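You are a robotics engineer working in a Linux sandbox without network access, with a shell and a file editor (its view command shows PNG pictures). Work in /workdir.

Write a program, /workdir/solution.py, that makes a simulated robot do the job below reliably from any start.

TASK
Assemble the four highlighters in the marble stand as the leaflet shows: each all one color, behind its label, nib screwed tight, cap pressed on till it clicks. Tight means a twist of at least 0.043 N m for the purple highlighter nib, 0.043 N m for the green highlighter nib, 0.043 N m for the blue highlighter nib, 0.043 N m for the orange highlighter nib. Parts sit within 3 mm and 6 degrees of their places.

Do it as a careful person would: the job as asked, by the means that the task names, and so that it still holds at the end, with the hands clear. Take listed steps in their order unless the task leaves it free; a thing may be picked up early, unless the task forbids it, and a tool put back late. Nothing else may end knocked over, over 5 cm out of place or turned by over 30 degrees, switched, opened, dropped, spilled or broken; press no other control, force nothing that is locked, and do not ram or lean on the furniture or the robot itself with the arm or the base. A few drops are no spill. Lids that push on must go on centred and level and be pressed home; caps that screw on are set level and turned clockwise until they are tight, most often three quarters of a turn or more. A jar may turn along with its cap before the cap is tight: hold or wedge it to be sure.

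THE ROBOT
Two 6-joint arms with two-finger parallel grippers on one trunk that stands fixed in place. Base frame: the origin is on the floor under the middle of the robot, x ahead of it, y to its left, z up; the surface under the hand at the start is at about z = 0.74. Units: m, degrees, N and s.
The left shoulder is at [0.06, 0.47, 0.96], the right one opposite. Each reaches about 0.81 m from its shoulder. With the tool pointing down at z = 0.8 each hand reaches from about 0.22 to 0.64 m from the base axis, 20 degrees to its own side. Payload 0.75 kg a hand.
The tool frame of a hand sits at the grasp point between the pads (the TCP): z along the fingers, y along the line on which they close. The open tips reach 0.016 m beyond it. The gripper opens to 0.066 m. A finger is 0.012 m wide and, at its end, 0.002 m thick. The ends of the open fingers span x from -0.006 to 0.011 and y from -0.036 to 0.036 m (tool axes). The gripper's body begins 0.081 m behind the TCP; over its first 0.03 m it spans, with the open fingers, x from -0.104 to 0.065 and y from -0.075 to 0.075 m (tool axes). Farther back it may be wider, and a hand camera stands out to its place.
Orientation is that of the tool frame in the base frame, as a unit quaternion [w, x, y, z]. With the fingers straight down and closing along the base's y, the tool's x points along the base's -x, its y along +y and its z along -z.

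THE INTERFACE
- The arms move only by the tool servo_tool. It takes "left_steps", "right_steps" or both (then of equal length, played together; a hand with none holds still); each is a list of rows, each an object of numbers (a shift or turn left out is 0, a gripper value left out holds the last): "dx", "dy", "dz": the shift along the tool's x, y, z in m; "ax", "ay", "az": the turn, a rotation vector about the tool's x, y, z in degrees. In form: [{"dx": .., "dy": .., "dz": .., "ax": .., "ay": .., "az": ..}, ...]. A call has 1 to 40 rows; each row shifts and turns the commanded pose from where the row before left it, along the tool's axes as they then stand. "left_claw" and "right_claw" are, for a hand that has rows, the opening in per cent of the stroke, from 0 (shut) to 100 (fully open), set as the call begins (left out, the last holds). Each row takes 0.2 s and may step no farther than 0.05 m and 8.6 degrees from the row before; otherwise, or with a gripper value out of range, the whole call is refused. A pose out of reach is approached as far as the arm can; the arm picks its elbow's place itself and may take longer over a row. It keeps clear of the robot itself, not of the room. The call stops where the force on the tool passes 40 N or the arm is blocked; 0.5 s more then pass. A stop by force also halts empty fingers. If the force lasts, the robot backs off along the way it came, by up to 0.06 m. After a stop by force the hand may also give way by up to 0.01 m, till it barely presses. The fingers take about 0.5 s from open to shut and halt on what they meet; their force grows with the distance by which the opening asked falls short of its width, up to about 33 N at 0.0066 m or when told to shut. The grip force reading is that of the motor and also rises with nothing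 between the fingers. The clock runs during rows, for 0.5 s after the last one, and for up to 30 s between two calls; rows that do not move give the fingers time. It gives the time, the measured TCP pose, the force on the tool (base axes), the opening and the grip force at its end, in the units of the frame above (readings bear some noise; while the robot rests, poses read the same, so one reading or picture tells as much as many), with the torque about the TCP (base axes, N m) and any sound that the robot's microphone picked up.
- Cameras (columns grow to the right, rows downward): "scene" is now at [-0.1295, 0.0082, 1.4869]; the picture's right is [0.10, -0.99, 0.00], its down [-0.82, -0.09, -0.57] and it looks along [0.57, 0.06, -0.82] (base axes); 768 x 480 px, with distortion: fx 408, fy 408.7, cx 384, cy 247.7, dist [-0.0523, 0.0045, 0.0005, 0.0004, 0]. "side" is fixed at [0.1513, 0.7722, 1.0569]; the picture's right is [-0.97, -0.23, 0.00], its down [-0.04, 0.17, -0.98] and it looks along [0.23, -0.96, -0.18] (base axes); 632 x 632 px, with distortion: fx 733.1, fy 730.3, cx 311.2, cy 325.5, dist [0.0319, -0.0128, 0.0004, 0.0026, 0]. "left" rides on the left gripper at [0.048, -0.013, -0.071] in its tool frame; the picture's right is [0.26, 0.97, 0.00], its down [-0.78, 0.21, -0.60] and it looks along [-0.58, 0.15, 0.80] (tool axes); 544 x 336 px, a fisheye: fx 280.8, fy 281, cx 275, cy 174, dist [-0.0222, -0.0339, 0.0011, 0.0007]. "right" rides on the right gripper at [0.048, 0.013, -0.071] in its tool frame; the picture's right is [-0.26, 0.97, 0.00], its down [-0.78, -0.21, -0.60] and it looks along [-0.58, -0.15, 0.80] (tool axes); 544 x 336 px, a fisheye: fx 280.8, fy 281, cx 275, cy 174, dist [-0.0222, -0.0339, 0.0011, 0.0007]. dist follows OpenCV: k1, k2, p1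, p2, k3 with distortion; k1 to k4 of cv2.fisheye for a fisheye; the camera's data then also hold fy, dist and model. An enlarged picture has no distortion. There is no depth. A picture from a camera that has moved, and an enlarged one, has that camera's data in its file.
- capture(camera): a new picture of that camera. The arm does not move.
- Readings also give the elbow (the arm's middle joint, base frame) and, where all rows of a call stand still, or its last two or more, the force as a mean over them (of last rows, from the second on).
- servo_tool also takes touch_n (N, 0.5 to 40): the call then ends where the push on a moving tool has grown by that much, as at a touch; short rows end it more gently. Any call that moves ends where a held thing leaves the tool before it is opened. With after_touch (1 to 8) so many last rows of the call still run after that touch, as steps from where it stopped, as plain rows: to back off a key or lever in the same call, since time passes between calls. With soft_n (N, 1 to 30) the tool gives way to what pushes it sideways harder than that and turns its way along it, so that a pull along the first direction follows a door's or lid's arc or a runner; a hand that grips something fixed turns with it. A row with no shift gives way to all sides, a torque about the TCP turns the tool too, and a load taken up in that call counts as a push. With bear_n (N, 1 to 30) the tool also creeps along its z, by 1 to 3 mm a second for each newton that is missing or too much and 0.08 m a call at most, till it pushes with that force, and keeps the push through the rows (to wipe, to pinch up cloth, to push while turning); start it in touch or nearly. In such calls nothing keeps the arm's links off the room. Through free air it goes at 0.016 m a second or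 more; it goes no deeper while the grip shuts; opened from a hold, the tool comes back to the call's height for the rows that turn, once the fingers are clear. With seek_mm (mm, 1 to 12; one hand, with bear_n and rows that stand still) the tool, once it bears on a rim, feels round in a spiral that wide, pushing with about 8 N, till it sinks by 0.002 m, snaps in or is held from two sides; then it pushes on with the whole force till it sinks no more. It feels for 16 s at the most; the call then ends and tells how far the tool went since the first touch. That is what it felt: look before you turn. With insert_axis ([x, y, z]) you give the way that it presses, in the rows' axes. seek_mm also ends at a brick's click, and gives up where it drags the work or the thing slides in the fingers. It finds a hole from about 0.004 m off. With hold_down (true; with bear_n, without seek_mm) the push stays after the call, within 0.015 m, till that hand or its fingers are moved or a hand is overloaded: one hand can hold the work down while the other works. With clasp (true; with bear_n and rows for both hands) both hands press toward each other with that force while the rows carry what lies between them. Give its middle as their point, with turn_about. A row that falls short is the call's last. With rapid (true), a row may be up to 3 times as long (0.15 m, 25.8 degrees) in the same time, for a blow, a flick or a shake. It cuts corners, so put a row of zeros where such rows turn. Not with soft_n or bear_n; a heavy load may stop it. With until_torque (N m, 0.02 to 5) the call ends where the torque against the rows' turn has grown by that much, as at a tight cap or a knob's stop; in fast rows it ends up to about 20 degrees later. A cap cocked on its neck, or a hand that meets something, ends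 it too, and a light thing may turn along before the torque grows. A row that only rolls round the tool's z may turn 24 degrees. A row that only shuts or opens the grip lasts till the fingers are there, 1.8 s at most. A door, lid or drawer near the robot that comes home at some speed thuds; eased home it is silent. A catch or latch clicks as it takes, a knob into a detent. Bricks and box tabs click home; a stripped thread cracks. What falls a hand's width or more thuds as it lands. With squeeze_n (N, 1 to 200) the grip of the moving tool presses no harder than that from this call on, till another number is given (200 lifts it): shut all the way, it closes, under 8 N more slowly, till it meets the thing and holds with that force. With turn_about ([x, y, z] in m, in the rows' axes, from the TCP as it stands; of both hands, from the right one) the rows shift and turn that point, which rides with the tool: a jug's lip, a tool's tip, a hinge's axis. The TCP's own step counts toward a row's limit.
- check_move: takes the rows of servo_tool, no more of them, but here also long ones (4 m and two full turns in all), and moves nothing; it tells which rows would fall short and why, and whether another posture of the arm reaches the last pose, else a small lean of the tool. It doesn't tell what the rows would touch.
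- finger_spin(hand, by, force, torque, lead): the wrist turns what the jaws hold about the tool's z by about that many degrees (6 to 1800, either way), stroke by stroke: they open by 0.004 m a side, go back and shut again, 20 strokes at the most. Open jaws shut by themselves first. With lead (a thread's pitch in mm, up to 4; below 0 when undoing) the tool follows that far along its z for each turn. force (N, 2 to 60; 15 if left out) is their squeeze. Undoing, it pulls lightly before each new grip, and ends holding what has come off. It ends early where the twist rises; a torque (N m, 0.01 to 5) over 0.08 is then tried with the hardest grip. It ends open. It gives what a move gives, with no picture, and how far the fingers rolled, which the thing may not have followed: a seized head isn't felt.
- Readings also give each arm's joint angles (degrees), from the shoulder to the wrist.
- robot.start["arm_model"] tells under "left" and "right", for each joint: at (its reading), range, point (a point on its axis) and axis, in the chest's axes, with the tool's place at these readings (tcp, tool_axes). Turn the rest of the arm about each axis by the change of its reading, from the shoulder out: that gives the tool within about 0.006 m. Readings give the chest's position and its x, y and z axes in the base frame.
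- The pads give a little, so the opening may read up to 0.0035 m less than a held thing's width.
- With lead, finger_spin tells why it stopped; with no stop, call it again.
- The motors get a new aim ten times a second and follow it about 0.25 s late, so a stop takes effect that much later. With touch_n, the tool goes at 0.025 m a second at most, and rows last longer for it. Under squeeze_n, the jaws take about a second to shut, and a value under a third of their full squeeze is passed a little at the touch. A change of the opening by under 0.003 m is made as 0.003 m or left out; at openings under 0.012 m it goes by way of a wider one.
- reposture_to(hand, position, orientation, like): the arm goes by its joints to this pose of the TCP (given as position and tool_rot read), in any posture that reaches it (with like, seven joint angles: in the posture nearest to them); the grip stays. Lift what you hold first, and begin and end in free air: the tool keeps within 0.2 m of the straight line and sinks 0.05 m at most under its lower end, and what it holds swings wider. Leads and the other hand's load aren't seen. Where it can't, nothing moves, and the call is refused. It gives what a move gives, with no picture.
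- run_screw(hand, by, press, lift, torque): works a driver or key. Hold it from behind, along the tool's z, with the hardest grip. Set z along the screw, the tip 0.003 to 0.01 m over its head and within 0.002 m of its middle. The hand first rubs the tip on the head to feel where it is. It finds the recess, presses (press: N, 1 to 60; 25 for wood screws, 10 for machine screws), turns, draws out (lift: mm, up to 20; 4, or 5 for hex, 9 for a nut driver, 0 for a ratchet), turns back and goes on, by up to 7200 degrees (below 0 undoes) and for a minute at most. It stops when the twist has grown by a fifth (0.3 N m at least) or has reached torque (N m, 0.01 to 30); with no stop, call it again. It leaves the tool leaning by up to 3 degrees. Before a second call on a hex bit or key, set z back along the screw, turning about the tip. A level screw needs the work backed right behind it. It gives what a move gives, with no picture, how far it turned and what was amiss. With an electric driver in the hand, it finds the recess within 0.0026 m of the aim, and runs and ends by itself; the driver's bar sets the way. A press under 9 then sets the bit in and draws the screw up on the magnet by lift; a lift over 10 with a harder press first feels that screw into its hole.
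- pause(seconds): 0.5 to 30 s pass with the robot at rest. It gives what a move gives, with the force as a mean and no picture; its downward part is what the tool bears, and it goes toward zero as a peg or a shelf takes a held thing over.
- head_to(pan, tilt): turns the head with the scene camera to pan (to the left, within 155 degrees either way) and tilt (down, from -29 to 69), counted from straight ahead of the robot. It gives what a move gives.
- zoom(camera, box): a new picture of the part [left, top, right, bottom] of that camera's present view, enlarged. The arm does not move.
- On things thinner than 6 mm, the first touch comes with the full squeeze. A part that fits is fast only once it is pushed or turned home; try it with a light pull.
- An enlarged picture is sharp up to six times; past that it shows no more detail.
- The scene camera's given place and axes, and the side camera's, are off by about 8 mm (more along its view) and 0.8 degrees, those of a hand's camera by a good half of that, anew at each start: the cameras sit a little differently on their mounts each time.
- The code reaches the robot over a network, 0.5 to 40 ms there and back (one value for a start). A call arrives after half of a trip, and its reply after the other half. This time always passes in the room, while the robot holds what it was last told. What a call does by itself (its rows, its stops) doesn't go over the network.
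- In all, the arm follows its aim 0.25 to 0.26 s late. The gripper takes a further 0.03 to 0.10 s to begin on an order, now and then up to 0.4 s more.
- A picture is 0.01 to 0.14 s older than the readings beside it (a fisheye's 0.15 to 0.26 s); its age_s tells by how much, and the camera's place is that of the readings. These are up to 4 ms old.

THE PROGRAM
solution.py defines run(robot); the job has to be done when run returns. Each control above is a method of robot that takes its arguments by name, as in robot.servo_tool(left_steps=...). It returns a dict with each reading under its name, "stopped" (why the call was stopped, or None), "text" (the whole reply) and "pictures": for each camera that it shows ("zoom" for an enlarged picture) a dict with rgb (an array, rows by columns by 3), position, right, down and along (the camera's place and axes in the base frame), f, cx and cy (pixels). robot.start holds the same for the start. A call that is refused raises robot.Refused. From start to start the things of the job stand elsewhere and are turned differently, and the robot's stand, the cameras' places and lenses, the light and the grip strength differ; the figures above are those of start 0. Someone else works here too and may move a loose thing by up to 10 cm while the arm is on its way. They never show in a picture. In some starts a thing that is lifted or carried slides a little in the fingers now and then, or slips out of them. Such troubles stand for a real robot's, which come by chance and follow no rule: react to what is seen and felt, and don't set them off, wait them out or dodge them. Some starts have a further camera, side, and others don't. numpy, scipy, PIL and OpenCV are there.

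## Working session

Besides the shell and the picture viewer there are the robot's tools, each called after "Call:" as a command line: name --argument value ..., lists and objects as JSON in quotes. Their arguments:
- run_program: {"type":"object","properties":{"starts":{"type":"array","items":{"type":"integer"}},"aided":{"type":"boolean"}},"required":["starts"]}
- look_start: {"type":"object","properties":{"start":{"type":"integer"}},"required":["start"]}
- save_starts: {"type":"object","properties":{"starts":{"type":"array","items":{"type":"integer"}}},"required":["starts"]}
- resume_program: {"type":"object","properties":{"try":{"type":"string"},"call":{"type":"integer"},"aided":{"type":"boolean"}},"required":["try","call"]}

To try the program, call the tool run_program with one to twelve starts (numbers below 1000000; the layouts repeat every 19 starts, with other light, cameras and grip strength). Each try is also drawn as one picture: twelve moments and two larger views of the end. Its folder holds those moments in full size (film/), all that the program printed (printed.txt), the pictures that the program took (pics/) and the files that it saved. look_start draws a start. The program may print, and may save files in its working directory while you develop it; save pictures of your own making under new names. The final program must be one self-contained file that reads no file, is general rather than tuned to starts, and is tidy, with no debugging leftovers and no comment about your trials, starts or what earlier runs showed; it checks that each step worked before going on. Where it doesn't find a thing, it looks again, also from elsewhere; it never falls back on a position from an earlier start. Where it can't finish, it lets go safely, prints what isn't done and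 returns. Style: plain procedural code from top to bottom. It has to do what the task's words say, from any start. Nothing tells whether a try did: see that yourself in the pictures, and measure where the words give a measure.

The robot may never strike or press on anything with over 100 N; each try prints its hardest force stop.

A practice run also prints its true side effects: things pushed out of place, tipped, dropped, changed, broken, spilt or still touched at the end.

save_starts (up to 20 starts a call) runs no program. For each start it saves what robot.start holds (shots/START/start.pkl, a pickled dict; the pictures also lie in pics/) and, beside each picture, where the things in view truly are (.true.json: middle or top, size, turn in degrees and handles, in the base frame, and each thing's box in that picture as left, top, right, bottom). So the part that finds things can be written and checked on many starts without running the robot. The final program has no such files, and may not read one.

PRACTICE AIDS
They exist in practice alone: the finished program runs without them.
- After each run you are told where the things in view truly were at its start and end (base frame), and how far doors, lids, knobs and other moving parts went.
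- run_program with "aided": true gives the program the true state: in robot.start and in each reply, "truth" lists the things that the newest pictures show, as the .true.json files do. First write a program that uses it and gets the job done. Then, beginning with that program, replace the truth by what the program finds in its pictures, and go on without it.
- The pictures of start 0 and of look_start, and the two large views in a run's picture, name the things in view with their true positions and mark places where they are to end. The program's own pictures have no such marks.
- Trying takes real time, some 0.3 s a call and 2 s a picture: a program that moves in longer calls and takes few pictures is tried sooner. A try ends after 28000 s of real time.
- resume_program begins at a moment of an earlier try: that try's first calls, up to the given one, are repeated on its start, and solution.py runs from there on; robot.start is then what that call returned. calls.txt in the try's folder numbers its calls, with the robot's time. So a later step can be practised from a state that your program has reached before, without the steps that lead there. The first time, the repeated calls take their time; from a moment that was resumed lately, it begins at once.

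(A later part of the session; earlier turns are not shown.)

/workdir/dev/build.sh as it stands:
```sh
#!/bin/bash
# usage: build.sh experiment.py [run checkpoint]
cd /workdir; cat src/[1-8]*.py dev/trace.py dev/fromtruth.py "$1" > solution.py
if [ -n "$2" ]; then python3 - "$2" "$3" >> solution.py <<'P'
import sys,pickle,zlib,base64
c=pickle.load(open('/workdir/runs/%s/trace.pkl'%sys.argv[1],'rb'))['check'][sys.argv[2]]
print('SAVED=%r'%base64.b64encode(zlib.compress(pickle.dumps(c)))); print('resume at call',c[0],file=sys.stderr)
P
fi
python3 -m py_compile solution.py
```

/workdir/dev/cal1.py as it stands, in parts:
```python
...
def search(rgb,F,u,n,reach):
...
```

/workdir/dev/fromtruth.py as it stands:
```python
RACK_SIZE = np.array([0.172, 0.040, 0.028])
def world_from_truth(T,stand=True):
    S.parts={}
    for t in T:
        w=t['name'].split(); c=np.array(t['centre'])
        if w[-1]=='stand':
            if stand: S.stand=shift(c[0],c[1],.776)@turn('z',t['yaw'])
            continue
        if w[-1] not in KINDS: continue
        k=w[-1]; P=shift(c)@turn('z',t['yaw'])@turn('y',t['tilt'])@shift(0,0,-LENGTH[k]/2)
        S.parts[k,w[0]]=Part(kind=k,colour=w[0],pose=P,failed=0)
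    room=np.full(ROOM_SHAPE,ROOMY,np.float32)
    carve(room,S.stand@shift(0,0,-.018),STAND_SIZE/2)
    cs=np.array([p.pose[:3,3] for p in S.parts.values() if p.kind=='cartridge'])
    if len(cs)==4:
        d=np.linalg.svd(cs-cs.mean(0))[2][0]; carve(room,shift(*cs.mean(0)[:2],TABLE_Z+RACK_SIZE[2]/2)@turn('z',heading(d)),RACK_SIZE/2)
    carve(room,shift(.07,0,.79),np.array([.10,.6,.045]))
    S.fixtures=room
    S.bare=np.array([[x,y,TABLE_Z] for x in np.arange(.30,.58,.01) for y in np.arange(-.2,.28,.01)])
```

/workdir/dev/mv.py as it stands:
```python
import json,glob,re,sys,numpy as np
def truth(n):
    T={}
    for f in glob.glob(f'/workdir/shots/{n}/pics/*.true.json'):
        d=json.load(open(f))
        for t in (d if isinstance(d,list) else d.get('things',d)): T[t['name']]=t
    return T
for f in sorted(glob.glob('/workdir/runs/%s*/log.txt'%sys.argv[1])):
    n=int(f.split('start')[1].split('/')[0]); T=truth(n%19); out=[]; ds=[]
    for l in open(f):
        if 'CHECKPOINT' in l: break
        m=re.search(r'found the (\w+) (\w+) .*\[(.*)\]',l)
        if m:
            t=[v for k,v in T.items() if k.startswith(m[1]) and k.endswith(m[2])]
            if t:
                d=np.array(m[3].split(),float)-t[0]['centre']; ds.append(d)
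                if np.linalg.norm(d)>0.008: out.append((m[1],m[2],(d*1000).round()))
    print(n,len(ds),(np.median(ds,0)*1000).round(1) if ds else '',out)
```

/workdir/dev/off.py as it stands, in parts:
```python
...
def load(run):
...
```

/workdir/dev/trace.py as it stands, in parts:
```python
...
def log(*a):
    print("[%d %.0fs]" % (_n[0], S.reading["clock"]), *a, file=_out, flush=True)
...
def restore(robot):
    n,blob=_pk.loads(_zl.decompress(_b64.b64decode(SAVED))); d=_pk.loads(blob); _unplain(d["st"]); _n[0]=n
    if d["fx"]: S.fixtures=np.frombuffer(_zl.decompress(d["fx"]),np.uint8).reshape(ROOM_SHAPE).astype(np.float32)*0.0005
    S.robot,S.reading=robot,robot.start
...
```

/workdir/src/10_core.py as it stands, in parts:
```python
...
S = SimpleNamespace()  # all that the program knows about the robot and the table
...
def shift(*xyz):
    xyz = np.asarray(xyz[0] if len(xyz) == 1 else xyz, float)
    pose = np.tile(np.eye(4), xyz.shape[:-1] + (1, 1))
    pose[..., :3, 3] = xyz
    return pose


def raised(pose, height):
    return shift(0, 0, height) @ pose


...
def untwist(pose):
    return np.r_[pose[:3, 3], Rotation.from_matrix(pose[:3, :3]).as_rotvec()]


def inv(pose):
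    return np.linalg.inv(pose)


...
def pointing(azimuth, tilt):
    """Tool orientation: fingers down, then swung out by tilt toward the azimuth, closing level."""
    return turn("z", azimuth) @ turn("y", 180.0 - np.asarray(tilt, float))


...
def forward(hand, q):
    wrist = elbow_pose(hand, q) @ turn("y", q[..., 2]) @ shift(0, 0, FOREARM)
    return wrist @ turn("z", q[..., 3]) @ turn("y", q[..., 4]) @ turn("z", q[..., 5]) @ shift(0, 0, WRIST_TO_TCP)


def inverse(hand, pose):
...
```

Call:
run_program --starts '[40,41,47,49,50,52,54,55,56]'

```text
start 40: the program ran to its end; ended at 1249 s after 815 calls; force stops 0; side effects: none; picture: runs/032_start40/film.png
truly, at the start (base frame, m): marble desk stand middle [0.478, 0.058, 0.758], turned -80.0 degrees; purple highlighter barrel middle [0.478, 0.233, 0.783], turned -40.0 degrees; purple ink cartridge middle [0.347, 0.009, 0.782], turned -88.0 degrees; green highlighter barrel middle [0.343, 0.167, 0.783], turned -42.0 degrees; green ink cartridge middle [0.35, -0.075, 0.782], turned -88.0 degrees; blue highlighter barrel middle [0.343, 0.251, 0.783], turned -177.0 degrees; blue ink cartridge middle [0.346, 0.051, 0.782], turned -88.0 degrees; orange highlighter barrel middle [0.302, 0.116, 0.783], turned -32.0 degrees; orange ink cartridge middle [0.348, -0.033, 0.782], turned -88.0 degrees; purple highlighter nib middle [0.411, -0.139, 0.749], turned 46.0 degrees; purple barrel cap middle [0.561, -0.225, 0.764], turned -126.0 degrees; green highlighter nib middle [0.533, -0.137, 0.761], turned -97.0 degrees; green barrel cap middle [0.345, -0.22, 0.764], turned -95.0 degrees; blue highlighter nib middle [0.486, -0.098, 0.749], turned 133.0 degrees; blue barrel cap middle [0.458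, -0.244, 0.764], turned -110.0 degrees; orange highlighter nib middle [0.405, -0.201, 0.761], turned -69.0 degrees
truly, at the end (base frame, m): marble desk stand middle [0.478, 0.058, 0.758], turned -80.0 degrees; purple highlighter barrel middle [0.478, 0.137, 0.791], turned -80.0 degrees; purple ink cartridge middle [0.478, 0.137, 0.811], turned -55.0 degrees; green highlighter barrel middle [0.487, 0.086, 0.791], turned 10.0 degrees; green ink cartridge middle [0.487, 0.087, 0.811], turned -114.0 degrees; blue highlighter barrel middle [0.496, 0.035, 0.791], turned -170.0 degrees; blue ink cartridge middle [0.496, 0.035, 0.811], turned -34.0 degrees; orange highlighter barrel middle [0.506, -0.016, 0.791], turned -80.0 degrees; orange ink cartridge middle [0.506, -0.016, 0.811], turned -44.0 degrees; purple highlighter nib middle [0.478, 0.137, 0.847], turned 90.0 degrees; purple barrel cap middle [0.478, 0.137, 0.85], turned -54.0 degrees; green highlighter nib middle [0.487, 0.086, 0.847], turned -8.0 degrees; green barrel cap middle [0.487, 0.086, 0.85], turned 143.0 degrees; blue highlighter nib middle [0.496, 0.035, 0.847], turned -110.0 degrees; blue barrel cap middle [0.496, 0.035, 0.85], turned 145.0 degrees; orange highlighter nib middle [0.506, -0.016, 0.847], turned -149.0 degrees
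Trouble: no grip on the orange cartridge has room
All four highlighters are assembled.

start 41: the program ran to its end; ended at 1298 s after 882 calls; force stops 0; side effects: none; picture: runs/032_start41/film.png
truly, at the start (base frame, m): marble desk stand middle [0.497, 0.039, 0.758], turned -69.0 degrees; purple highlighter barrel middle [0.3, -0.009, 0.783], turned -20.0 degrees; purple ink cartridge middle [0.378, 0.085, 0.782], turned -95.0 degrees; green highlighter barrel middle [0.295, 0.047, 0.783], turned -68.0 degrees; green ink cartridge middle [0.371, 0.002, 0.782], turned -95.0 degrees; blue highlighter barrel middle [0.401, 0.221, 0.783], turned 168.0 degrees; blue ink cartridge middle [0.381, 0.127, 0.782], turned -95.0 degrees; orange highlighter barrel middle [0.525, 0.286, 0.783], turned -100.0 degrees; orange ink cartridge middle [0.374, 0.044, 0.782], turned -95.0 degrees; purple highlighter nib middle [0.34, -0.06, 0.749], turned 76.0 degrees; purple barrel cap middle [0.624, -0.186, 0.764], turned -88.0 degrees; green highlighter nib middle [0.552, -0.115, 0.761], turned -72.0 degrees; green barrel cap middle [0.371, -0.203, 0.764], turned -65.0 degrees; blue highlighter nib middle [0.425, -0.108, 0.761], turned -124.0 degrees; blue barrel cap middle [0.535, -0.223, 0.764], turned -113.0 degrees; orange highlighter nib middle [0.322, -0.114, 0.761], turned -91.0 degrees
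truly, at the end (base frame, m): marble desk stand middle [0.497, 0.039, 0.758], turned -69.0 degrees; purple highlighter barrel middle [0.483, 0.117, 0.791], turned 21.0 degrees; purple ink cartridge middle [0.483, 0.117, 0.811], turned -44.0 degrees; green highlighter barrel middle [0.501, 0.068, 0.791], turned -69.0 degrees; green ink cartridge middle [0.501, 0.068, 0.811], turned -66.0 degrees; blue highlighter barrel middle [0.52, 0.02, 0.791], turned -159.0 degrees; blue ink cartridge middle [0.519, 0.02, 0.811], turned -130.0 degrees; orange highlighter barrel middle [0.538, -0.029, 0.791], turned 111.0 degrees; orange ink cartridge middle [0.538, -0.029, 0.811], turned -33.0 degrees; purple highlighter nib middle [0.483, 0.117, 0.847], turned 82.0 degrees; purple barrel cap middle [0.483, 0.117, 0.85], turned -127.0 degrees; green highlighter nib middle [0.501, 0.068, 0.847], turned -71.0 degrees; green barrel cap middle [0.501, 0.068, 0.85], turned 160.0 degrees; blue highlighter nib middle [0.52, 0.02, 0.847], turned -42.0 degrees; blue barrel cap middle [0.52, 0.02, 0.85], turned 176.0 degrees; orange highlighter nib middle [0.538, -0.029, 0.847], turned -38.0 degrees
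All four highlighters are assembled.

start 47: the program ran to its end; ended at 1535 s after 971 calls; force stops 0; side effects: none; picture: runs/032_start47/film.png
truly, at the start (base frame, m): marble desk stand middle [0.487, 0.07, 0.758], turned -89.0 degrees; purple highlighter barrel middle [0.519, 0.301, 0.783], turned -69.0 degrees; purple ink cartridge middle [0.362, 0.063, 0.782], turned -90.0 degrees; green highlighter barrel middle [0.33, 0.196, 0.783], turned -57.0 degrees; green ink cartridge middle [0.362, -0.021, 0.782], turned -90.0 degrees; blue highlighter barrel middle [0.414, -0.006, 0.783], turned 135.0 degrees; blue ink cartridge middle [0.362, 0.105, 0.782], turned -90.0 degrees; orange highlighter barrel middle [0.292, 0.01, 0.783], turned 84.0 degrees; orange ink cartridge middle [0.362, 0.021, 0.782], turned -90.0 degrees; purple highlighter nib middle [0.425, -0.108, 0.749], turned -154.0 degrees; purple barrel cap middle [0.525, -0.175, 0.764], turned -69.0 degrees; green highlighter nib middle [0.535, -0.128, 0.761], turned -90.0 degrees; green barrel cap middle [0.355, -0.213, 0.751], turned 118.0 degrees; blue highlighter nib middle [0.486, -0.108, 0.749], turned -149.0 degrees; blue barrel cap middle [0.433, -0.201, 0.764], turned -99.0 degrees; orange highlighter nib middle [0.349, -0.124, 0.749], turned 163.0 degrees
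truly, at the end (base frame, m): marble desk stand middle [0.487, 0.07, 0.758], turned -89.0 degrees; purple highlighter barrel middle [0.5, 0.148, 0.791], turned -179.0 degrees; purple ink cartridge middle [0.5, 0.149, 0.811], turned -67.0 degrees; green highlighter barrel middle [0.5, 0.096, 0.791], turned -89.0 degrees; green ink cartridge middle [0.5, 0.097, 0.811], turned -110.0 degrees; blue highlighter barrel middle [0.501, 0.045, 0.791], turned 91.0 degrees; blue ink cartridge middle [0.501, 0.045, 0.811], turned -38.0 degrees; orange highlighter barrel middle [0.502, -0.007, 0.791], turned -179.0 degrees; orange ink cartridge middle [0.501, -0.007, 0.811], turned -126.0 degrees; purple highlighter nib middle [0.5, 0.148, 0.847], turned 121.0 degrees; purple barrel cap middle [0.5, 0.148, 0.85], turned -27.0 degrees; green highlighter nib middle [0.5, 0.096, 0.847], turned 4.0 degrees; green barrel cap middle [0.5, 0.096, 0.85], turned -77.0 degrees; blue highlighter nib middle [0.501, 0.045, 0.847], turned -150.0 degrees; blue barrel cap middle [0.501, 0.045, 0.85], turned -40.0 degrees; orange highlighter nib middle [0.502, -0.007, 0.847], turned -85.0 degrees
Trouble: a pose was out of reach
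Trouble: a pose was out of reach
Trouble: a pose was out of reach
Trouble: a pose was out of reach
Trouble: a pose was out of reach
Trouble: the green barrel is not where it was
All four highlighters are assembled.

start 49: the program ran to its end; ended at 1232 s after 804 calls; force stops 0; side effects: none; picture: runs/032_start49/film.png
truly, at the start (base frame, m): marble desk stand middle [0.513, -0.032, 0.758], turned -93.0 degrees; purple highlighter barrel middle [0.432, -0.062, 0.783], turned -139.0 degrees; purple ink cartridge middle [0.346, -0.029, 0.782], turned -93.0 degrees; green highlighter barrel middle [0.505, 0.184, 0.783], turned 16.0 degrees; green ink cartridge middle [0.341, -0.113, 0.782], turned -93.0 degrees; blue highlighter barrel middle [0.358, 0.165, 0.783], turned -97.0 degrees; blue ink cartridge middle [0.349, 0.013, 0.782], turned -93.0 degrees; orange highlighter barrel middle [0.279, -0.016, 0.783], turned -54.0 degrees; orange ink cartridge middle [0.344, -0.071, 0.782], turned -93.0 degrees; purple highlighter nib middle [0.498, -0.186, 0.761], turned -124.0 degrees; purple barrel cap middle [0.537, -0.323, 0.764], turned -98.0 degrees; green highlighter nib middle [0.523, -0.27, 0.761], turned -82.0 degrees; green barrel cap middle [0.414, -0.168, 0.751], turned -30.0 degrees; blue highlighter nib middle [0.552, -0.233, 0.761], turned -97.0 degrees; blue barrel cap middle [0.326, -0.29, 0.764], turned -102.0 degrees; orange highlighter nib middle [0.483, -0.241, 0.761], turned -108.0 degrees
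truly, at the end (base frame, m): marble desk stand middle [0.513, -0.032, 0.758], turned -93.0 degrees; purple highlighter barrel middle [0.53, 0.045, 0.791], turned 177.0 degrees; purple ink cartridge middle [0.53, 0.045, 0.811], turned -69.0 degrees; green highlighter barrel middle [0.528, -0.007, 0.791], turned -3.0 degrees; green ink cartridge middle [0.528, -0.007, 0.811], turned -132.0 degrees; blue highlighter barrel middle [0.525, -0.059, 0.791], turned 177.0 degrees; blue ink cartridge middle [0.525, -0.059, 0.811], turned -104.0 degrees; orange highlighter barrel middle [0.523, -0.111, 0.791], turned -93.0 degrees; orange ink cartridge middle [0.523, -0.111, 0.811], turned -99.0 degrees; purple highlighter nib middle [0.53, 0.045, 0.847], turned -52.0 degrees; purple barrel cap middle [0.53, 0.045, 0.85], turned 172.0 degrees; green highlighter nib middle [0.528, -0.007, 0.847], turned 16.0 degrees; green barrel cap middle [0.528, -0.007, 0.85], turned 165.0 degrees; blue highlighter nib middle [0.525, -0.059, 0.847], turned -90.0 degrees; blue barrel cap middle [0.525, -0.059, 0.85], turned -165.0 degrees; orange highlighter nib middle [0.523, -0.111, 0.847], turned -52.0 degrees
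All four highlighters are assembled.

start 50: the program ran to its end; ended at 1255 s after 831 calls; force stops 0; side effects: none; picture: runs/032_start50/film.png
truly, at the start (base frame, m): marble desk stand middle [0.492, 0.008, 0.758], turned -62.0 degrees; purple highlighter barrel middle [0.282, 0.062, 0.783], turned 0.0 degrees; purple ink cartridge middle [0.356, 0.055, 0.782], turned -89.0 degrees; green highlighter barrel middle [0.471, 0.173, 0.783], turned 62.0 degrees; green ink cartridge middle [0.356, -0.029, 0.782], turned -89.0 degrees; blue highlighter barrel middle [0.279, -0.017, 0.783], turned -41.0 degrees; blue ink cartridge middle [0.355, 0.097, 0.782], turned -89.0 degrees; orange highlighter barrel middle [0.317, -0.197, 0.783], turned 177.0 degrees; orange ink cartridge middle [0.356, 0.013, 0.782], turned -89.0 degrees; purple highlighter nib middle [0.397, -0.264, 0.761], turned -64.0 degrees; purple barrel cap middle [0.43, -0.162, 0.751], turned -49.0 degrees; green highlighter nib middle [0.506, -0.236, 0.749], turned -107.0 degrees; green barrel cap middle [0.336, -0.318, 0.751], turned 155.0 degrees; blue highlighter nib middle [0.435, -0.224, 0.749], turned -94.0 degrees; blue barrel cap middle [0.313, -0.252, 0.764], turned -79.0 degrees; orange highlighter nib middle [0.447, -0.316, 0.761], turned -57.0 degrees
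truly, at the end (base frame, m): marble desk stand middle [0.492, 0.008, 0.758], turned -62.0 degrees; purple highlighter barrel middle [0.467, 0.084, 0.791], turned 29.0 degrees; purple ink cartridge middle [0.467, 0.083, 0.811], turned -68.0 degrees; green highlighter barrel middle [0.492, 0.038, 0.791], turned 28.0 degrees; green ink cartridge middle [0.492, 0.037, 0.811], turned -41.0 degrees; blue highlighter barrel middle [0.516, -0.008, 0.791], turned 28.0 degrees; blue ink cartridge middle [0.516, -0.008, 0.811], turned -2.0 degrees; orange highlighter barrel middle [0.541, -0.054, 0.791], turned -152.0 degrees; orange ink cartridge middle [0.541, -0.054, 0.811], turned -131.0 degrees; purple highlighter nib middle [0.467, 0.084, 0.847], turned 49.0 degrees; purple barrel cap middle [0.467, 0.084, 0.85], turned 170.0 degrees; green highlighter nib middle [0.492, 0.038, 0.847], turned -142.0 degrees; green barrel cap middle [0.492, 0.038, 0.85], turned -163.0 degrees; blue highlighter nib middle [0.516, -0.008, 0.847], turned -125.0 degrees; blue barrel cap middle [0.516, -0.008, 0.85], turned -171.0 degrees; orange highlighter nib middle [0.541, -0.054, 0.847], turned 60.0 degrees
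Trouble: a pose was out of reach
All four highlighters are assembled.

start 52: the program ran to its end; ended at 1187 s after 767 calls; force stops 0; side effects: none; picture: runs/032_start52/film.png
truly, at the start (base frame, m): marble desk stand middle [0.47, 0.011, 0.758], turned -86.0 degrees; purple highlighter barrel middle [0.566, -0.118, 0.783], turned 127.0 degrees; purple ink cartridge middle [0.361, 0.033, 0.782], turned -78.0 degrees; green highlighter barrel middle [0.375, 0.14, 0.783], turned -94.0 degrees; green ink cartridge middle [0.379, -0.049, 0.782], turned -78.0 degrees; blue highlighter barrel middle [0.316, 0.174, 0.783], turned 37.0 degrees; blue ink cartridge middle [0.353, 0.074, 0.782], turned -78.0 degrees; orange highlighter barrel middle [0.551, 0.187, 0.783], turned 120.0 degrees; orange ink cartridge middle [0.37, -0.008, 0.782], turned -78.0 degrees; purple highlighter nib middle [0.432, -0.16, 0.761], turned -88.0 degrees; purple barrel cap middle [0.484, -0.135, 0.764], turned -84.0 degrees; green highlighter nib middle [0.544, -0.208, 0.761], turned -66.0 degrees; green barrel cap middle [0.324, -0.245, 0.751], turned -174.0 degrees; blue highlighter nib middle [0.567, -0.076, 0.761], turned -94.0 degrees; blue barrel cap middle [0.392, -0.221, 0.764], turned -84.0 degrees; orange highlighter nib middle [0.288, -0.121, 0.761], turned -68.0 degrees
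truly, at the end (base frame, m): marble desk stand middle [0.47, 0.011, 0.758], turned -86.0 degrees; purple highlighter barrel middle [0.479, 0.09, 0.791], turned 94.0 degrees; purple ink cartridge middle [0.479, 0.09, 0.811], turned -64.0 degrees; green highlighter barrel middle [0.482, 0.038, 0.791], turned -176.0 degrees; green ink cartridge middle [0.483, 0.037, 0.811], turned -77.0 degrees; blue highlighter barrel middle [0.486, -0.014, 0.791], turned -86.0 degrees; blue ink cartridge middle [0.485, -0.014, 0.811], turned -21.0 degrees; orange highlighter barrel middle [0.489, -0.066, 0.791], turned 94.0 degrees; orange ink cartridge middle [0.49, -0.066, 0.811], turned -98.0 degrees; purple highlighter nib middle [0.479, 0.09, 0.847], turned -128.0 degrees; purple barrel cap middle [0.479, 0.09, 0.85], turned -141.0 degrees; green highlighter nib middle [0.482, 0.038, 0.847], turned -102.0 degrees; green barrel cap middle [0.482, 0.038, 0.85], turned -174.0 degrees; blue highlighter nib middle [0.486, -0.014, 0.847], turned -153.0 degrees; blue barrel cap middle [0.486, -0.014, 0.85], turned -113.0 degrees; orange highlighter nib middle [0.489, -0.066, 0.847], turned -3.0 degrees
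Trouble: the blue barrel is not where it was
All four highlighters are assembled.

start 54: the program ran to its end; ended at 1359 s after 973 calls; force stops 0; side effects: none; picture: runs/032_start54/film.png
truly, at the start (base frame, m): marble desk stand middle [0.561, 0.113, 0.758], turned -95.0 degrees; purple highlighter barrel middle [0.546, 0.317, 0.783], turned 57.0 degrees; purple ink cartridge middle [0.412, 0.108, 0.782], turned -109.0 degrees; green highlighter barrel middle [0.472, 0.209, 0.783], turned -89.0 degrees; green ink cartridge middle [0.385, 0.029, 0.782], turned -109.0 degrees; blue highlighter barrel middle [0.425, 0.238, 0.783], turned 163.0 degrees; blue ink cartridge middle [0.426, 0.148, 0.782], turned -109.0 degrees; orange highlighter barrel middle [0.348, 0.348, 0.783], turned -132.0 degrees; orange ink cartridge middle [0.399, 0.068, 0.782], turned -109.0 degrees; purple highlighter nib middle [0.475, -0.061, 0.749], turned -146.0 degrees; purple barrel cap middle [0.58, -0.133, 0.764], turned -86.0 degrees; green highlighter nib middle [0.564, -0.084, 0.761], turned -78.0 degrees; green barrel cap middle [0.358, -0.122, 0.764], turned -109.0 degrees; blue highlighter nib middle [0.522, -0.112, 0.761], turned -104.0 degrees; blue barrel cap middle [0.589, -0.175, 0.764], turned -67.0 degrees; orange highlighter nib middle [0.472, -0.127, 0.749], turned 118.0 degrees
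truly, at the end (base frame, m): marble desk stand middle [0.561, 0.113, 0.758], turned -95.0 degrees; purple highlighter barrel middle [0.582, 0.189, 0.791], turned -95.0 degrees; purple ink cartridge middle [0.582, 0.19, 0.811], turned -80.0 degrees; green highlighter barrel middle [0.578, 0.137, 0.791], turned -95.0 degrees; green ink cartridge middle [0.577, 0.137, 0.811], turned -5.0 degrees; blue highlighter barrel middle [0.573, 0.086, 0.791], turned 175.0 degrees; blue ink cartridge middle [0.573, 0.086, 0.811], turned -37.0 degrees; orange highlighter barrel middle [0.568, 0.034, 0.791], turned 175.0 degrees; orange ink cartridge middle [0.568, 0.034, 0.811], turned -118.0 degrees; purple highlighter nib middle [0.582, 0.189, 0.847], turned 152.0 degrees; purple barrel cap middle [0.582, 0.189, 0.85], turned 42.0 degrees; green highlighter nib middle [0.578, 0.137, 0.847], turned -58.0 degrees; green barrel cap middle [0.578, 0.137, 0.85], turned -106.0 degrees; blue highlighter nib middle [0.573, 0.086, 0.847], turned -56.0 degrees; blue barrel cap middle [0.573, 0.086, 0.85], turned 41.0 degrees; orange highlighter nib middle [0.568, 0.034, 0.847], turned 174.0 degrees
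All four highlighters are assembled.

start 55: the program ran to its end; ended at 1374 s after 967 calls; force stops 0; side effects: none; picture: runs/032_start55/film.png
truly, at the start (base frame, m): marble desk stand middle [0.529, -0.023, 0.758], turned -110.0 degrees; purple highlighter barrel middle [0.443, 0.217, 0.783], turned -91.0 degrees; purple ink cartridge middle [0.368, -0.004, 0.782], turned -96.0 degrees; green highlighter barrel middle [0.503, 0.27, 0.783], turned -157.0 degrees; green ink cartridge middle [0.36, -0.087, 0.782], turned -96.0 degrees; blue highlighter barrel middle [0.528, 0.181, 0.783], turned 65.0 degrees; blue ink cartridge middle [0.372, 0.038, 0.782], turned -96.0 degrees; orange highlighter barrel middle [0.342, 0.19, 0.783], turned -91.0 degrees; orange ink cartridge middle [0.364, -0.045, 0.782], turned -96.0 degrees; purple highlighter nib middle [0.456, -0.187, 0.749], turned -176.0 degrees; purple barrel cap middle [0.571, -0.269, 0.764], turned -123.0 degrees; green highlighter nib middle [0.592, -0.219, 0.749], turned 159.0 degrees; green barrel cap middle [0.518, -0.291, 0.764], turned -112.0 degrees; blue highlighter nib middle [0.537, -0.173, 0.761], turned -74.0 degrees; blue barrel cap middle [0.359, -0.157, 0.764], turned -72.0 degrees; orange highlighter nib middle [0.423, -0.077, 0.761], turned -98.0 degrees
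truly, at the end (base frame, m): marble desk stand middle [0.529, -0.023, 0.758], turned -110.0 degrees; purple highlighter barrel middle [0.569, 0.045, 0.791], turned 160.0 degrees; purple ink cartridge middle [0.57, 0.046, 0.811], turned -120.0 degrees; green highlighter barrel middle [0.551, -0.004, 0.791], turned 160.0 degrees; green ink cartridge middle [0.551, -0.004, 0.811], turned -151.0 degrees; blue highlighter barrel middle [0.534, -0.053, 0.791], turned 160.0 degrees; blue ink cartridge middle [0.534, -0.053, 0.811], turned -119.0 degrees; orange highlighter barrel middle [0.516, -0.101, 0.791], turned 159.0 degrees; orange ink cartridge middle [0.515, -0.102, 0.811], turned -141.0 degrees; purple highlighter nib middle [0.569, 0.045, 0.847], turned -125.0 degrees; purple barrel cap middle [0.569, 0.045, 0.85], turned -172.0 degrees; green highlighter nib middle [0.551, -0.004, 0.847], turned -159.0 degrees; green barrel cap middle [0.551, -0.004, 0.85], turned -157.0 degrees; blue highlighter nib middle [0.534, -0.053, 0.847], turned -103.0 degrees; blue barrel cap middle [0.534, -0.053, 0.85], turned -155.0 degrees; orange highlighter nib middle [0.516, -0.101, 0.847], turned -76.0 degrees
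All four highlighters are assembled.

start 56: the program ran to its end; ended at 1277 s after 896 calls; force stops 0; side effects: none; picture: runs/032_start56/film.png
truly, at the start (base frame, m): marble desk stand middle [0.535, -0.047, 0.758], turned 68.0 degrees; purple highlighter barrel middle [0.396, 0.195, 0.783], turned 49.0 degrees; purple ink cartridge middle [0.412, -0.06, 0.782], turned -88.0 degrees; green highlighter barrel middle [0.406, 0.077, 0.783], turned -80.0 degrees; green ink cartridge middle [0.416, -0.144, 0.782], turned -88.0 degrees; blue highlighter barrel middle [0.442, 0.14, 0.783], turned 71.0 degrees; blue ink cartridge middle [0.411, -0.018, 0.782], turned -88.0 degrees; orange highlighter barrel middle [0.348, -0.119, 0.783], turned 26.0 degrees; orange ink cartridge middle [0.414, -0.102, 0.782], turned -88.0 degrees; purple highlighter nib middle [0.475, -0.25, 0.761], turned -107.0 degrees; purple barrel cap middle [0.585, -0.335, 0.764], turned -128.0 degrees; green highlighter nib middle [0.517, -0.267, 0.761], turned -110.0 degrees; green barrel cap middle [0.381, -0.29, 0.751], turned -160.0 degrees; blue highlighter nib middle [0.568, -0.228, 0.761], turned -114.0 degrees; blue barrel cap middle [0.351, -0.225, 0.764], turned -109.0 degrees; orange highlighter nib middle [0.473, -0.296, 0.761], turned -77.0 degrees
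truly, at the end (base frame, m): marble desk stand middle [0.534, -0.047, 0.758], turned 68.0 degrees; purple highlighter barrel middle [0.493, -0.114, 0.791], turned 68.0 degrees; purple ink cartridge middle [0.492, -0.114, 0.811], turned -117.0 degrees; green highlighter barrel middle [0.512, -0.066, 0.791], turned -112.0 degrees; green ink cartridge middle [0.512, -0.066, 0.811], turned -122.0 degrees; blue highlighter barrel middle [0.531, -0.018, 0.791], turned 158.0 degrees; blue ink cartridge middle [0.531, -0.017, 0.811], turned -43.0 degrees; orange highlighter barrel middle [0.551, 0.031, 0.791], turned 68.0 degrees; orange ink cartridge middle [0.551, 0.031, 0.811], turned -57.0 degrees; purple highlighter nib middle [0.493, -0.114, 0.847], turned -16.0 degrees; purple barrel cap middle [0.493, -0.114, 0.85], turned -103.0 degrees; green highlighter nib middle [0.512, -0.066, 0.847], turned -70.0 degrees; green barrel cap middle [0.512, -0.066, 0.85], turned 168.0 degrees; blue highlighter nib middle [0.531, -0.018, 0.847], turned -1.0 degrees; blue barrel cap middle [0.531, -0.018, 0.85], turned -12.0 degrees; orange highlighter nib middle [0.551, 0.031, 0.847], turned -137.0 degrees
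All four highlighters are assembled.
```

```bash
cd /workdir; for s in 40 47 50 52; do echo "=== $s"; grep -B4 -A1 TROUBLE runs/032_start$s/log.txt | cut -c1-260; done; grep -h "open end" runs/032*/log.txt; python3 dev/mv.py 032
```

```text
=== 40
[223 302s]   in [1.2 0.3 0. ] [-0.3  1.5 -1.1] [-1.0, -0.5, 4.9]
[226 304s] stack the blue barrel 0.9 [-0.1 -0.3 81.8]
[226 304s] home the blue cartridge 1.0 0.0 [0. 0.]
[226 304s] CHECKPOINT blue_cartridge 226
[226 304s] TROUBLE no grip on the orange cartridge has room 
[231 312s] stand 160 0.1
=== 47
[575 884s]   put miss [-1.3 -0.7 -1.4]
[578 887s] check nib purple 1.0 [-0.2  0.9  0.7] 1.3
[578 887s] LEG the purple nib left tilt 67.5 take 0.0 put 0.0 final True ease 0.87 [0.503 0.149 0.827] True
[581 900s] check nib purple 1.0 [-0.6 -2.   0.8] 0.2
[584 903s] TROUBLE a pose was out of reach 
[589 914s] stand 147 0.1
--
[601 932s] found the blue cap 1.76 0.87 [ 0.4336 -0.1998  0.7645] True
[601 932s] found the orange cap 1.62 0.79 [ 0.5004 -0.2189  0.7643] True
[601 932s] CHECKPOINT purple_nib_1 601
[601 932s] LEG the purple nib left tilt 52.5 take 0.0 put 352.5 final True ease 0.76 [0.503 0.149 0.827] True
[603 944s] TROUBLE a pose was out of reach 
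[608 955s] stand 148 0.1
--
[620 972s] found the orange cap 1.56 0.73 [ 0.5014 -0.2191  0.7639] True
[620 972s] CHECKPOINT purple_nib_2 620
[620 972s] LEG the purple nib left tilt 67.5 take 0.0 put 0.0 final True ease 0.66 [0.503 0.149 0.827] True
[622 984s] check nib purple 1.0 [ 0.  -2.   1.1] 0.5
[626 987s] TROUBLE a pose was out of reach 
[631 998s] stand 144 0.1
--
[643 1016s] found the blue cap 1.8 0.87 [ 0.434  -0.2     0.7642] True
[643 1016s] found the orange cap 1.71 0.85 [ 0.5009 -0.2193  0.7642] True
[643 1016s] CHECKPOINT purple_nib_3 643
[643 1016s] LEG the purple nib right tilt 52.5 take 0.0 put 315.0 final False ease 0.86 [ 0.327 -0.105  0.74 ] True
[645 1026s] TROUBLE a pose was out of reach 
[650 1034s] stand 148 0.1
--
[662 1052s] found the blue cap 1.73 0.85 [ 0.434  -0.2     0.7642] True
[662 1052s] found the orange cap 1.64 0.82 [ 0.5008 -0.2193  0.7641] True
[662 1052s] CHECKPOINT purple_nib_4 662
[662 1052s] LEG the purple nib left tilt 52.5 take 0.0 put 352.5 final True ease 0.57 [0.503 0.149 0.827] True
[664 1064s] TROUBLE a pose was out of reach 
[669 1075s] stand 146 0.1
--
[944 1494s]   press [-0.5  2.1  1.2] [1.7, -1.7, 8.1] 
[945 1495s]   press [-0.9  2.6  1.3] [1.3, -1.8, 10.6] 
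[946 1496s]   press [-1.2  2.   2.5] [5.6, -3.9, 15.3] snap
[950 1501s] stack the green barrel 0.0 [-0.4 -0.1 82.1]
[950 1501s] TROUBLE the green barrel is not where it was 
[954 1507s] stand 149 0.1
=== 50
[728 1100s] CHECKPOINT orange_cap 728
[730 1104s] check cap green 0.95 [ 0.5 -0.3  0.1] 0.4
[730 1104s] open end? the green cap 0.61
[730 1104s] LEG the green cap right tilt 52.5 take 0.0 put 82.5 final True ease 0.89 [0.49  0.039 0.827] True
[732 1110s] TROUBLE a pose was out of reach 
[737 1119s] stand 160 0.0
=== 52
[702 1090s]   press [-0.6 -0.7 -2.6] [5.1, 3.5, 4.4] 
[703 1091s]   press [-1.2 -1.7 -1.6] [9.8, 7.2, 9.7] 
[704 1092s]   press [-1.4 -1.2 -0.8] [13.2, 9.5, 11.3] snap
[708 1096s] stack the blue barrel 0.0 [ 0.3 -2.1 81.7]
[708 1096s] TROUBLE the blue barrel is not where it was 
[713 1102s] stand 159 0.2
[901 1435s] open end? the green cap 0.35
[753 1159s] open end? the green cap 0.49
[730 1104s] open end? the green cap 0.61
[751 1142s] open end? the purple cap 0.51
[789 1198s] open end? the green cap 0.6
[727 1126s] open end? the green cap 1.29
[861 1225s] open end? the green cap 1.31
40 15 [-3.6 -6.  -1.1] [('orange', 'cartridge', array([ 59., 587., -38.])), ('green', 'nib', array([-5., -7., -2.])), ('orange', 'nib', array([-5., -6., -2.])), ('purple', 'cap', array([-6., -7., -1.])), ('blue', 'cap', array([-6., -7., -1.]))]
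41 15 [ 0.4 -1.1  0.5] []
47 15 [2.2 0.9 0.2] []
49 15 [-2.8 -0.7 -1.2] []
50 15 [-1.7  1.1  0.3] []
52 15 [-4.4  3.2 -1.1] []
54 15 [-2.   6.  -0.8] [('purple', 'barrel', array([-5.,  7., -1.])), ('green', 'nib', array([-3.,  9., -1.])), ('blue', 'nib', array([-2.,  9., -1.])), ('purple', 'cap', array([-2.,  9., -1.]))]
55 15 [-1.3 -3.5  0. ] []
56 15 [2.4 0.  0.8] []
```

```bash
cd /workdir; grep -h "TEXT" runs/032_start47/log.txt runs/032_start50/log.txt | cut -c1-400 | head -20; cat > /tmp/a.py <<'E'
exec(open('/workdir/dev/off.py').read())
for run,ns in (('032_start47',(583,602,625,644,663)),('032_start50',(731,))):
    load(run)
    for c in TR['calls']:
        if any(n-1<=c[0]<=n+1 for n in ns):
            n,name,k,r,cmd,_=c
            h='left' if 'left_steps' in k or k.get('hand')=='left' else 'right'
            print(n,name,h,len(k.get(h+'_steps',[])),r['stopped'],r[h+'_joint angles'],r[h+'_position'],'cmd',inverse(h,cmd[h]).round(1), cmd[h][:3,3].round(3))
    print(S.offset)
E
python3 /tmp/a.py
```

```text
[82 155s] TEXT servo_tool stopped in row 3 (right hand): it sank and bears again, or is held from two sides; the commanded pose is now the measured one []
[153 224s] TEXT servo_tool stopped in row 3 (left hand): it sank and bears again, or is held from two sides; the commanded pose is now the measured one []
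[225 310s] TEXT servo_tool stopped in row 3 (right hand): it sank and bears again, or is held from two sides; the commanded pose is now the measured one []
582 servo_tool left 3 None [69.8, 54.1, 0.0, 63.2, -16.9, 44.3, -136.2] [0.3086, -0.0888, 0.766] cmd [-70.2  53.9  62.3  17.3  44.6 135.8] [ 0.308 -0.095  0.773]
583 servo_tool left 1 None [69.8, 54.1, 0.0, 63.2, -16.9, 44.2, -136.2] [0.3087, -0.0891, 0.766] cmd [-70.1  54.4  63.   16.9  44.4 135.7] [ 0.306 -0.09   0.764]
584 reposture_to left 0 None [69.8, 54.1, 0.0, 63.2, -16.9, 44.2, -136.2] [0.3086, -0.0891, 0.7658] cmd [-69.8  54.2  63.1  16.8  44.4 136.2] [ 0.309 -0.089  0.766]
601 servo_tool right 15 None [8.4, -21.2, 0.0, 119.4, -2.8, 81.8, -1.8] [0.303, -0.444, 1.019] cmd [  8.2 -22.6 119.6  -2.9  81.6  -1.6] [ 0.301 -0.445  1.024]
602 servo_tool left 40 None [72.5, 43.8, 0.0, 78.6, -40.2, 32.6, -113.3] [0.3075, -0.0831, 0.8156] cmd [-72.6  46.6  77.8  43.8  30.  109.4] [ 0.308 -0.09   0.796]
603 reposture_to left 0 None [72.5, 43.8, 0.0, 78.6, -40.3, 32.6, -113.2] [0.3077, -0.0831, 0.8154] cmd [-72.5  43.7  78.6  40.2  32.6 113.3] [ 0.308 -0.083  0.816]
624 servo_tool left 1 None [69.7, 54.8, 0.0, 62.5, -16.5, 44.9, -136.3] [0.3087, -0.088, 0.7617] cmd [-69.8  54.5  61.9  16.7  44.3 135.8] [ 0.311 -0.094  0.769]
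625 servo_tool left 1 None [69.7, 54.9, 0.0, 62.7, -16.7, 44.0, -135.9] [0.309, -0.0901, 0.7609] cmd [-69.8  54.8  62.6  16.8  44.1 135.8] [ 0.309 -0.09   0.762]
626 reposture_to left 0 None [69.7, 54.9, 0.0, 62.7, -16.6, 44.1, -135.9] [0.3088, -0.0897, 0.7605] cmd [-69.7  54.9  62.6  16.5  44.  136.1] [ 0.309 -0.09   0.761]
643 servo_tool right 15 None [8.4, -21.1, 0.0, 119.8, -2.5, 81.3, -1.8] [0.3029, -0.443, 1.0164] cmd [  8.2 -22.6 119.6  -2.5  81.6  -1.6] [ 0.301 -0.444  1.024]
644 servo_tool right 29 None [72.7, 40.2, 0.0, 84.8, -39.1, 73.2, -54.5] [0.308, -0.0791, 0.8239] cmd [ 73.   43.7  84.5 -40.3  69.9 -51.7] [ 0.308 -0.074  0.795]
645 reposture_to right 0 None [72.7, 40.3, 0.0, 84.8, -39.1, 73.1, -54.3] [0.308, -0.0788, 0.8232] cmd [ 72.7  40.1  84.9 -39.   73.1 -54.5] [ 0.308 -0.079  0.824]
662 servo_tool right 15 None [8.5, -21.3, 0.0, 119.5, -2.9, 81.9, -1.7] [0.3019, -0.4438, 1.0186] cmd [  8.2 -22.6 119.6  -2.9  81.6  -1.6] [ 0.301 -0.445  1.024]
663 servo_tool left 40 None [72.7, 43.7, 0.0, 78.4, -40.1, 32.5, -113.6] [0.3058, -0.0854, 0.8169] cmd [-72.5  46.5  77.9  43.9  29.7 109.6] [ 0.308 -0.09   0.796]
664 reposture_to left 0 None [72.7, 43.7, 0.0, 78.4, -40.0, 32.5, -113.7] [0.3057, -0.0854, 0.8167] cmd [-72.7  43.7  78.4  40.1  32.5 113.5] [ 0.306 -0.085  0.817]
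{'left': array([ 0.0331, -0.0037,  0.0236,  0.122 , -0.6436,  2.4799]), 'right': array([-1.2215, -0.2957, -0.0967,  2.7791,  0.2977,  0.8293])}
731 servo_tool right 23 None [53.5, 12.1, 0.0, 140.0, -64.5, 40.2, -42.8] [0.3226, -0.3107, 0.8153] cmd [ 53.5  17.2 140.4 -70.9  38.  -34.9] [ 0.321 -0.312  0.791]
732 reposture_to right 0 None [53.5, 12.2, 0.0, 140.0, -64.2, 40.2, -43.2] [0.3216, -0.3112, 0.8141] cmd [ 53.5  12.1 139.9 -64.4  40.2 -42.9] [ 0.323 -0.311  0.815]
{'left': array([-0.444 , -0.1068,  0.0442,  1.4973,  0.3881, -1.7269]), 'right': array([ 0.4958, -0.2004, -0.1018, -1.1249,  0.882 , -1.3852])}
```

```bash
cd /workdir; sed -n '600,606p' runs/032_start47/calls.txt; cat > dev/e1.py <<'E'
MAXT = 4
def main(robot):
    restore(robot)
    def ask(hand, poses):
        rows=[]; last=S.command[hand]
        for p in poses:
            st=untwist(inv(last)@p); rows.append(dict(zip(("dx", "dy", "dz", "ax", "ay", "az"), np.r_[st[:3],np.degrees(st[3:])].tolist()))); last=p
        r=robot.check_move(**{hand+"_steps":rows}); return r
    for hand,q in (("left",[-72.6,46.6,77.8,43.8,30.,109.4]),("right",[73.,43.7,84.5,-40.3,69.9,-51.7]),("right",[53.5,17.2,140.4,-70.9,38.,-34.9]),("left",[-70.1,54.4,63.,16.9,44.4,135.7])):
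        p=forward(hand,np.array(q)); r=ask(hand,[raised(p,h) for h in (0.12,0.06,0.04,0.03,0.02,0.01,0,-0.01)])
        log(hand,q,p.round(3).tolist(),{k:v for k,v in r.items() if k!="pictures"})
    log(robot.start.keys())
E
dev/build.sh dev/e1.py 032_start47 survey
```

```text
600 928.6 s zoom
601 932.1 s servo_tool
602 943.4 s servo_tool
603 944.1 s reposture_to
604 944.8 s servo_tool
605 946.5 s servo_tool
606 947.2 s servo_toolresume at call 63
```

Call:
resume_program --try "032_start47" --call 63

```text
start 47: the program ran to its end; ended at 110 s after 4 calls; force stops 0; side effects: none; picture: runs/033_start47/film.png
truly, at the start (base frame, m): marble desk stand middle [0.487, 0.07, 0.758], turned -89.0 degrees; purple highlighter barrel middle [0.519, 0.301, 0.783], turned -69.0 degrees; purple ink cartridge middle [0.362, 0.063, 0.782], turned -90.0 degrees; green highlighter barrel middle [0.33, 0.196, 0.783], turned -57.0 degrees; green ink cartridge middle [0.362, -0.021, 0.782], turned -90.0 degrees; blue highlighter barrel middle [0.414, -0.006, 0.783], turned 135.0 degrees; blue ink cartridge middle [0.362, 0.105, 0.782], turned -90.0 degrees; orange highlighter barrel middle [0.292, 0.01, 0.783], turned 84.0 degrees; orange ink cartridge middle [0.362, 0.021, 0.782], turned -90.0 degrees; purple highlighter nib middle [0.425, -0.108, 0.749], turned -154.0 degrees; purple barrel cap middle [0.525, -0.175, 0.764], turned -69.0 degrees; green highlighter nib middle [0.535, -0.128, 0.761], turned -90.0 degrees; green barrel cap middle [0.355, -0.213, 0.751], turned 118.0 degrees; blue highlighter nib middle [0.486, -0.108, 0.749], turned -149.0 degrees; blue barrel cap middle [0.433, -0.201, 0.764], turned -99.0 degrees; orange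 highlighter nib middle [0.349, -0.124, 0.749], turned 163.0 degrees
truly, at the end (base frame, m): marble desk stand middle [0.487, 0.07, 0.758], turned -89.0 degrees; purple highlighter barrel middle [0.519, 0.301, 0.783], turned -69.0 degrees; purple ink cartridge middle [0.362, 0.063, 0.782], turned -90.0 degrees; green highlighter barrel middle [0.33, 0.196, 0.783], turned -57.0 degrees; green ink cartridge middle [0.362, -0.021, 0.782], turned -90.0 degrees; blue highlighter barrel middle [0.414, -0.006, 0.783], turned 135.0 degrees; blue ink cartridge middle [0.362, 0.105, 0.782], turned -90.0 degrees; orange highlighter barrel middle [0.292, 0.01, 0.783], turned 84.0 degrees; orange ink cartridge middle [0.362, 0.021, 0.782], turned -90.0 degrees; purple highlighter nib middle [0.425, -0.108, 0.749], turned -154.0 degrees; purple barrel cap middle [0.525, -0.175, 0.764], turned -69.0 degrees; green highlighter nib middle [0.535, -0.128, 0.761], turned -90.0 degrees; green barrel cap middle [0.355, -0.213, 0.751], turned 118.0 degrees; blue highlighter nib middle [0.486, -0.108, 0.749], turned -149.0 degrees; blue barrel cap middle [0.433, -0.201, 0.764], turned -99.0 degrees; orange highlighter nib middle [0.349, -0.124, 0.749], turned 163.0 degrees
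```

```bash
cd /workdir; cat runs/$(ls runs | tail -1)/log.txt | cut -c1-1500
```

```text
[63 110s] left [-72.6, 46.6, 77.8, 43.8, 30.0, 109.4] [[0.646, -0.591, 0.483, 0.308], [-0.451, -0.806, -0.384, -0.09], [0.616, 0.03, -0.787, 0.796], [0.0, 0.0, 0.0, 1.0]] {'stopped': None, 'text': 'left hand would fall short: row 1, 2, 3, 4, 5, 6, 7, 8 (row 1: joint 6 at its end (1 is at the shoulder); short by 0.119 m and 33.0 degrees; no clear posture reaches the last pose from here; it does with the tool turned by [-10.0, 7.0, -9.0] degrees about the base axes)', 'left hand would fall short': 'row 1, 2, 3, 4, 5, 6, 7, 8 (row 1: joint 6 at its end (1 is at the shoulder); short by 0.119 m and 33.0 degrees; no clear posture reaches the last pose from here; it does with the tool turned by [-10.0, 7.0, -9.0] degrees about the base axes)'}
[63 110s] right [73.0, 43.7, 84.5, -40.3, 69.9, -51.7] [[0.633, -0.564, 0.53, 0.308], [-0.449, -0.825, -0.343, -0.074], [0.631, -0.021, -0.775, 0.795], [0.0, 0.0, 0.0, 1.0]] {'stopped': None, 'text': "right hand would fall short: row 5, 6, 7, 8 (row 5: the arm would meet the robot's body; short by 0.008 m and 0.0 degrees; no clear posture reaches the last pose from here; it does with the tool turned by [-9.0, 7.0, -9.0] degrees about the base axes)", 'right hand would fall short': "row 5, 6, 7, 8 (row 5: the arm would meet the robot's body; short by 0.008 m and 0.0 degrees; no clear posture reaches the last pose from here; it does with the tool turned by [-9.0, 7.0, -9.0] degrees about the base axes)"}
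[63 110s] right [53.5, 17.2, 140.4, -70.9, 38.0, -34.9] [[0.708, -0.46, 0.535, 0.322], [-0.385, -0.887, -0.254, -0.312], [0.592, -0.026, -0.805, 0.791], [0.0, 0.0, 0.0, 1.0]] {'stopped': None, 'text': "right hand would fall short: row 6, 7, 8 (row 6: the arm would meet the robot's body; short by 0.012 m and 0.0 degrees; no clear posture reaches the last pose from here; it does with the tool turned by [-11.0, 6.0, -9.0] degrees about the base axes)", 'right hand would fall short': "row 6, 7, 8 (row 6: the arm would meet the robot's body; short by 0.012 m and 0.0 degrees; no clear posture reaches the last pose from here; it does with the tool turned by [-11.0, 6.0, -9.0] degrees about the base axes)"}
[63 110s] left [-70.1, 54.4, 63.0, 16.9, 44.4, 135.7] [[0.748, -0.59, 0.302, 0.306], [-0.541, -0.807, -0.238, -0.09], [0.384, 0.014, -0.923, 0.764], [0.0, 0.0, 0.0, 1.0]] {'stopped': None, 'text': 'left hand would fall short: row 1, 2, 3, 4, 5, 6, 7, 8 (row 1: joint 6 at its end (1 is at the shoulder); short by 0.115 m and 32.0 degrees; no clear posture reaches the last pose from here; it does with the tool turned by [-11.0, 8.0, -6.0] degrees about the base axes)', 'left hand would fall short': 'row 1, 2, 3, 4, 5, 6, 7, 8 (row 1: joint 6 at its end (1 is at the shoulder); short by 0.115 m and 32.0 degrees; no clear posture reaches the last pose from here; it does with the tool turned by [-11.0, 8.0, -6.0] degrees about the base axes)'}
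[63 110s] dict_keys(['stopped', 'text', 'clock', 'left_position', 'left_tool_rot', 'left_contact_force', 'left_mean force', 'left_moment', 'left_width', 'left_grasp_force', 'left_joint angles', 'left_elbow', 'right_position', 'right_tool_rot', 'right_contact_force', 'right_mean force', 'right_moment', 'right_width', 'right_grasp_force', 'right_joint angles', 'right_elbow', "right joints allow a turn about the tool's z of", 'chest position', 'chest axes', 'head pan, tilt', 'pictures', 'arm_model'])
[63 110s] real time 72
```

```bash
cd /workdir; cat > dev/e1.py <<'E'
MAXT = 4
def main(robot):
    import re
    restore(robot)
    def ask(hand, poses):
        rows=[]; last=S.command[hand]
        for p in poses:
            st=untwist(inv(last)@p); rows.append(dict(zip(("dx", "dy", "dz", "ax", "ay", "az"), np.r_[st[:3],np.degrees(st[3:])].tolist()))); last=p
        return robot.check_move(**{hand+"_steps":rows})["text"]
    hand="right"; res=[]
    for az,tilt in ((0,0),(180,0),(90,0),(180,-20),(180,-37.5),(140,-37.5),(0,20),(0,45),(45,45),(0,70)):
        for y in (-0.40,-0.30,-0.15,0.0):
            for z in (0.76,0.80,0.85,0.92):
                xs=np.linspace(0.38,0.38-0.007*35,36)
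                R=pointing(az,tilt)
                first=shift(0.38,y,z+0.08)@R
                a,b=inverse(hand,S.command[hand]),inverse(hand,first)
                pre=[forward(hand,a+(b-a)*t) for t in (0.33,0.66,1)]
                t=ask(hand,pre+[shift(x,y,z)@R for x in xs])
                m=re.search(r"row (\d+): ([^;]*); short by ([\d.]+)",t)
                if m:
                    i=int(m[1])-4; res.append((az,tilt,y,z,i,xs[max(i,0)],m[2],float(m[3])))
                else: res.append((az,tilt,y,z,99,xs[-1],t[:40],0))
    _T["probe"]=res
E
dev/build.sh dev/e1.py 032_start47 survey
```

```text
resume at call 63
```

Call:
resume_program --try "032_start47" --call 63

```text
start 47: the program ran to its end; ended at 111 s after 160 calls; force stops 0; side effects: none; picture: runs/034_start47/film.png
truly, at the start (base frame, m): marble desk stand middle [0.487, 0.07, 0.758], turned -89.0 degrees; purple highlighter barrel middle [0.519, 0.301, 0.783], turned -69.0 degrees; purple ink cartridge middle [0.362, 0.063, 0.782], turned -90.0 degrees; green highlighter barrel middle [0.33, 0.196, 0.783], turned -57.0 degrees; green ink cartridge middle [0.362, -0.021, 0.782], turned -90.0 degrees; blue highlighter barrel middle [0.414, -0.006, 0.783], turned 135.0 degrees; blue ink cartridge middle [0.362, 0.105, 0.782], turned -90.0 degrees; orange highlighter barrel middle [0.292, 0.01, 0.783], turned 84.0 degrees; orange ink cartridge middle [0.362, 0.021, 0.782], turned -90.0 degrees; purple highlighter nib middle [0.425, -0.108, 0.749], turned -154.0 degrees; purple barrel cap middle [0.525, -0.175, 0.764], turned -69.0 degrees; green highlighter nib middle [0.535, -0.128, 0.761], turned -90.0 degrees; green barrel cap middle [0.355, -0.213,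 0.751], turned 118.0 degrees; blue highlighter nib middle [0.486, -0.108, 0.749], turned -149.0 degrees; blue barrel cap middle [0.433, -0.201, 0.764], turned -99.0 degrees; orange highlighter nib middle [0.349, -0.124, 0.749], turned 163.0 degrees
truly, at the end (base frame, m): marble desk stand middle [0.487, 0.07, 0.758], turned -89.0 degrees; purple highlighter barrel middle [0.519, 0.301, 0.783], turned -69.0 degrees; purple ink cartridge middle [0.362, 0.063, 0.782], turned -90.0 degrees; green highlighter barrel middle [0.33, 0.196, 0.783], turned -57.0 degrees; green ink cartridge middle [0.362, -0.021, 0.782], turned -90.0 degrees; blue highlighter barrel middle [0.414, -0.006, 0.783], turned 135.0 degrees; blue ink cartridge middle [0.362, 0.105, 0.782], turned -90.0 degrees; orange highlighter barrel middle [0.292, 0.01, 0.783], turned 84.0 degrees; orange ink cartridge middle [0.362, 0.021, 0.782], turned -90.0 degrees; purple highlighter nib middle [0.425, -0.108, 0.749], turned -154.0 degrees; purple barrel cap middle [0.525, -0.175, 0.764], turned -69.0 degrees; green highlighter nib middle [0.535, -0.128, 0.761], turned -90.0 degrees; green barrel cap middle [0.355, -0.213, 0.751], turned 118.0 degrees; blue highlighter nib middle [0.486, -0.108, 0.749], turned -149.0 degrees; blue barrel cap middle [0.433, -0.201, 0.764], turned -99.0 degrees; orange highlighter nib middle [0.349, -0.124, 0.749], turned 163.0 degrees
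```

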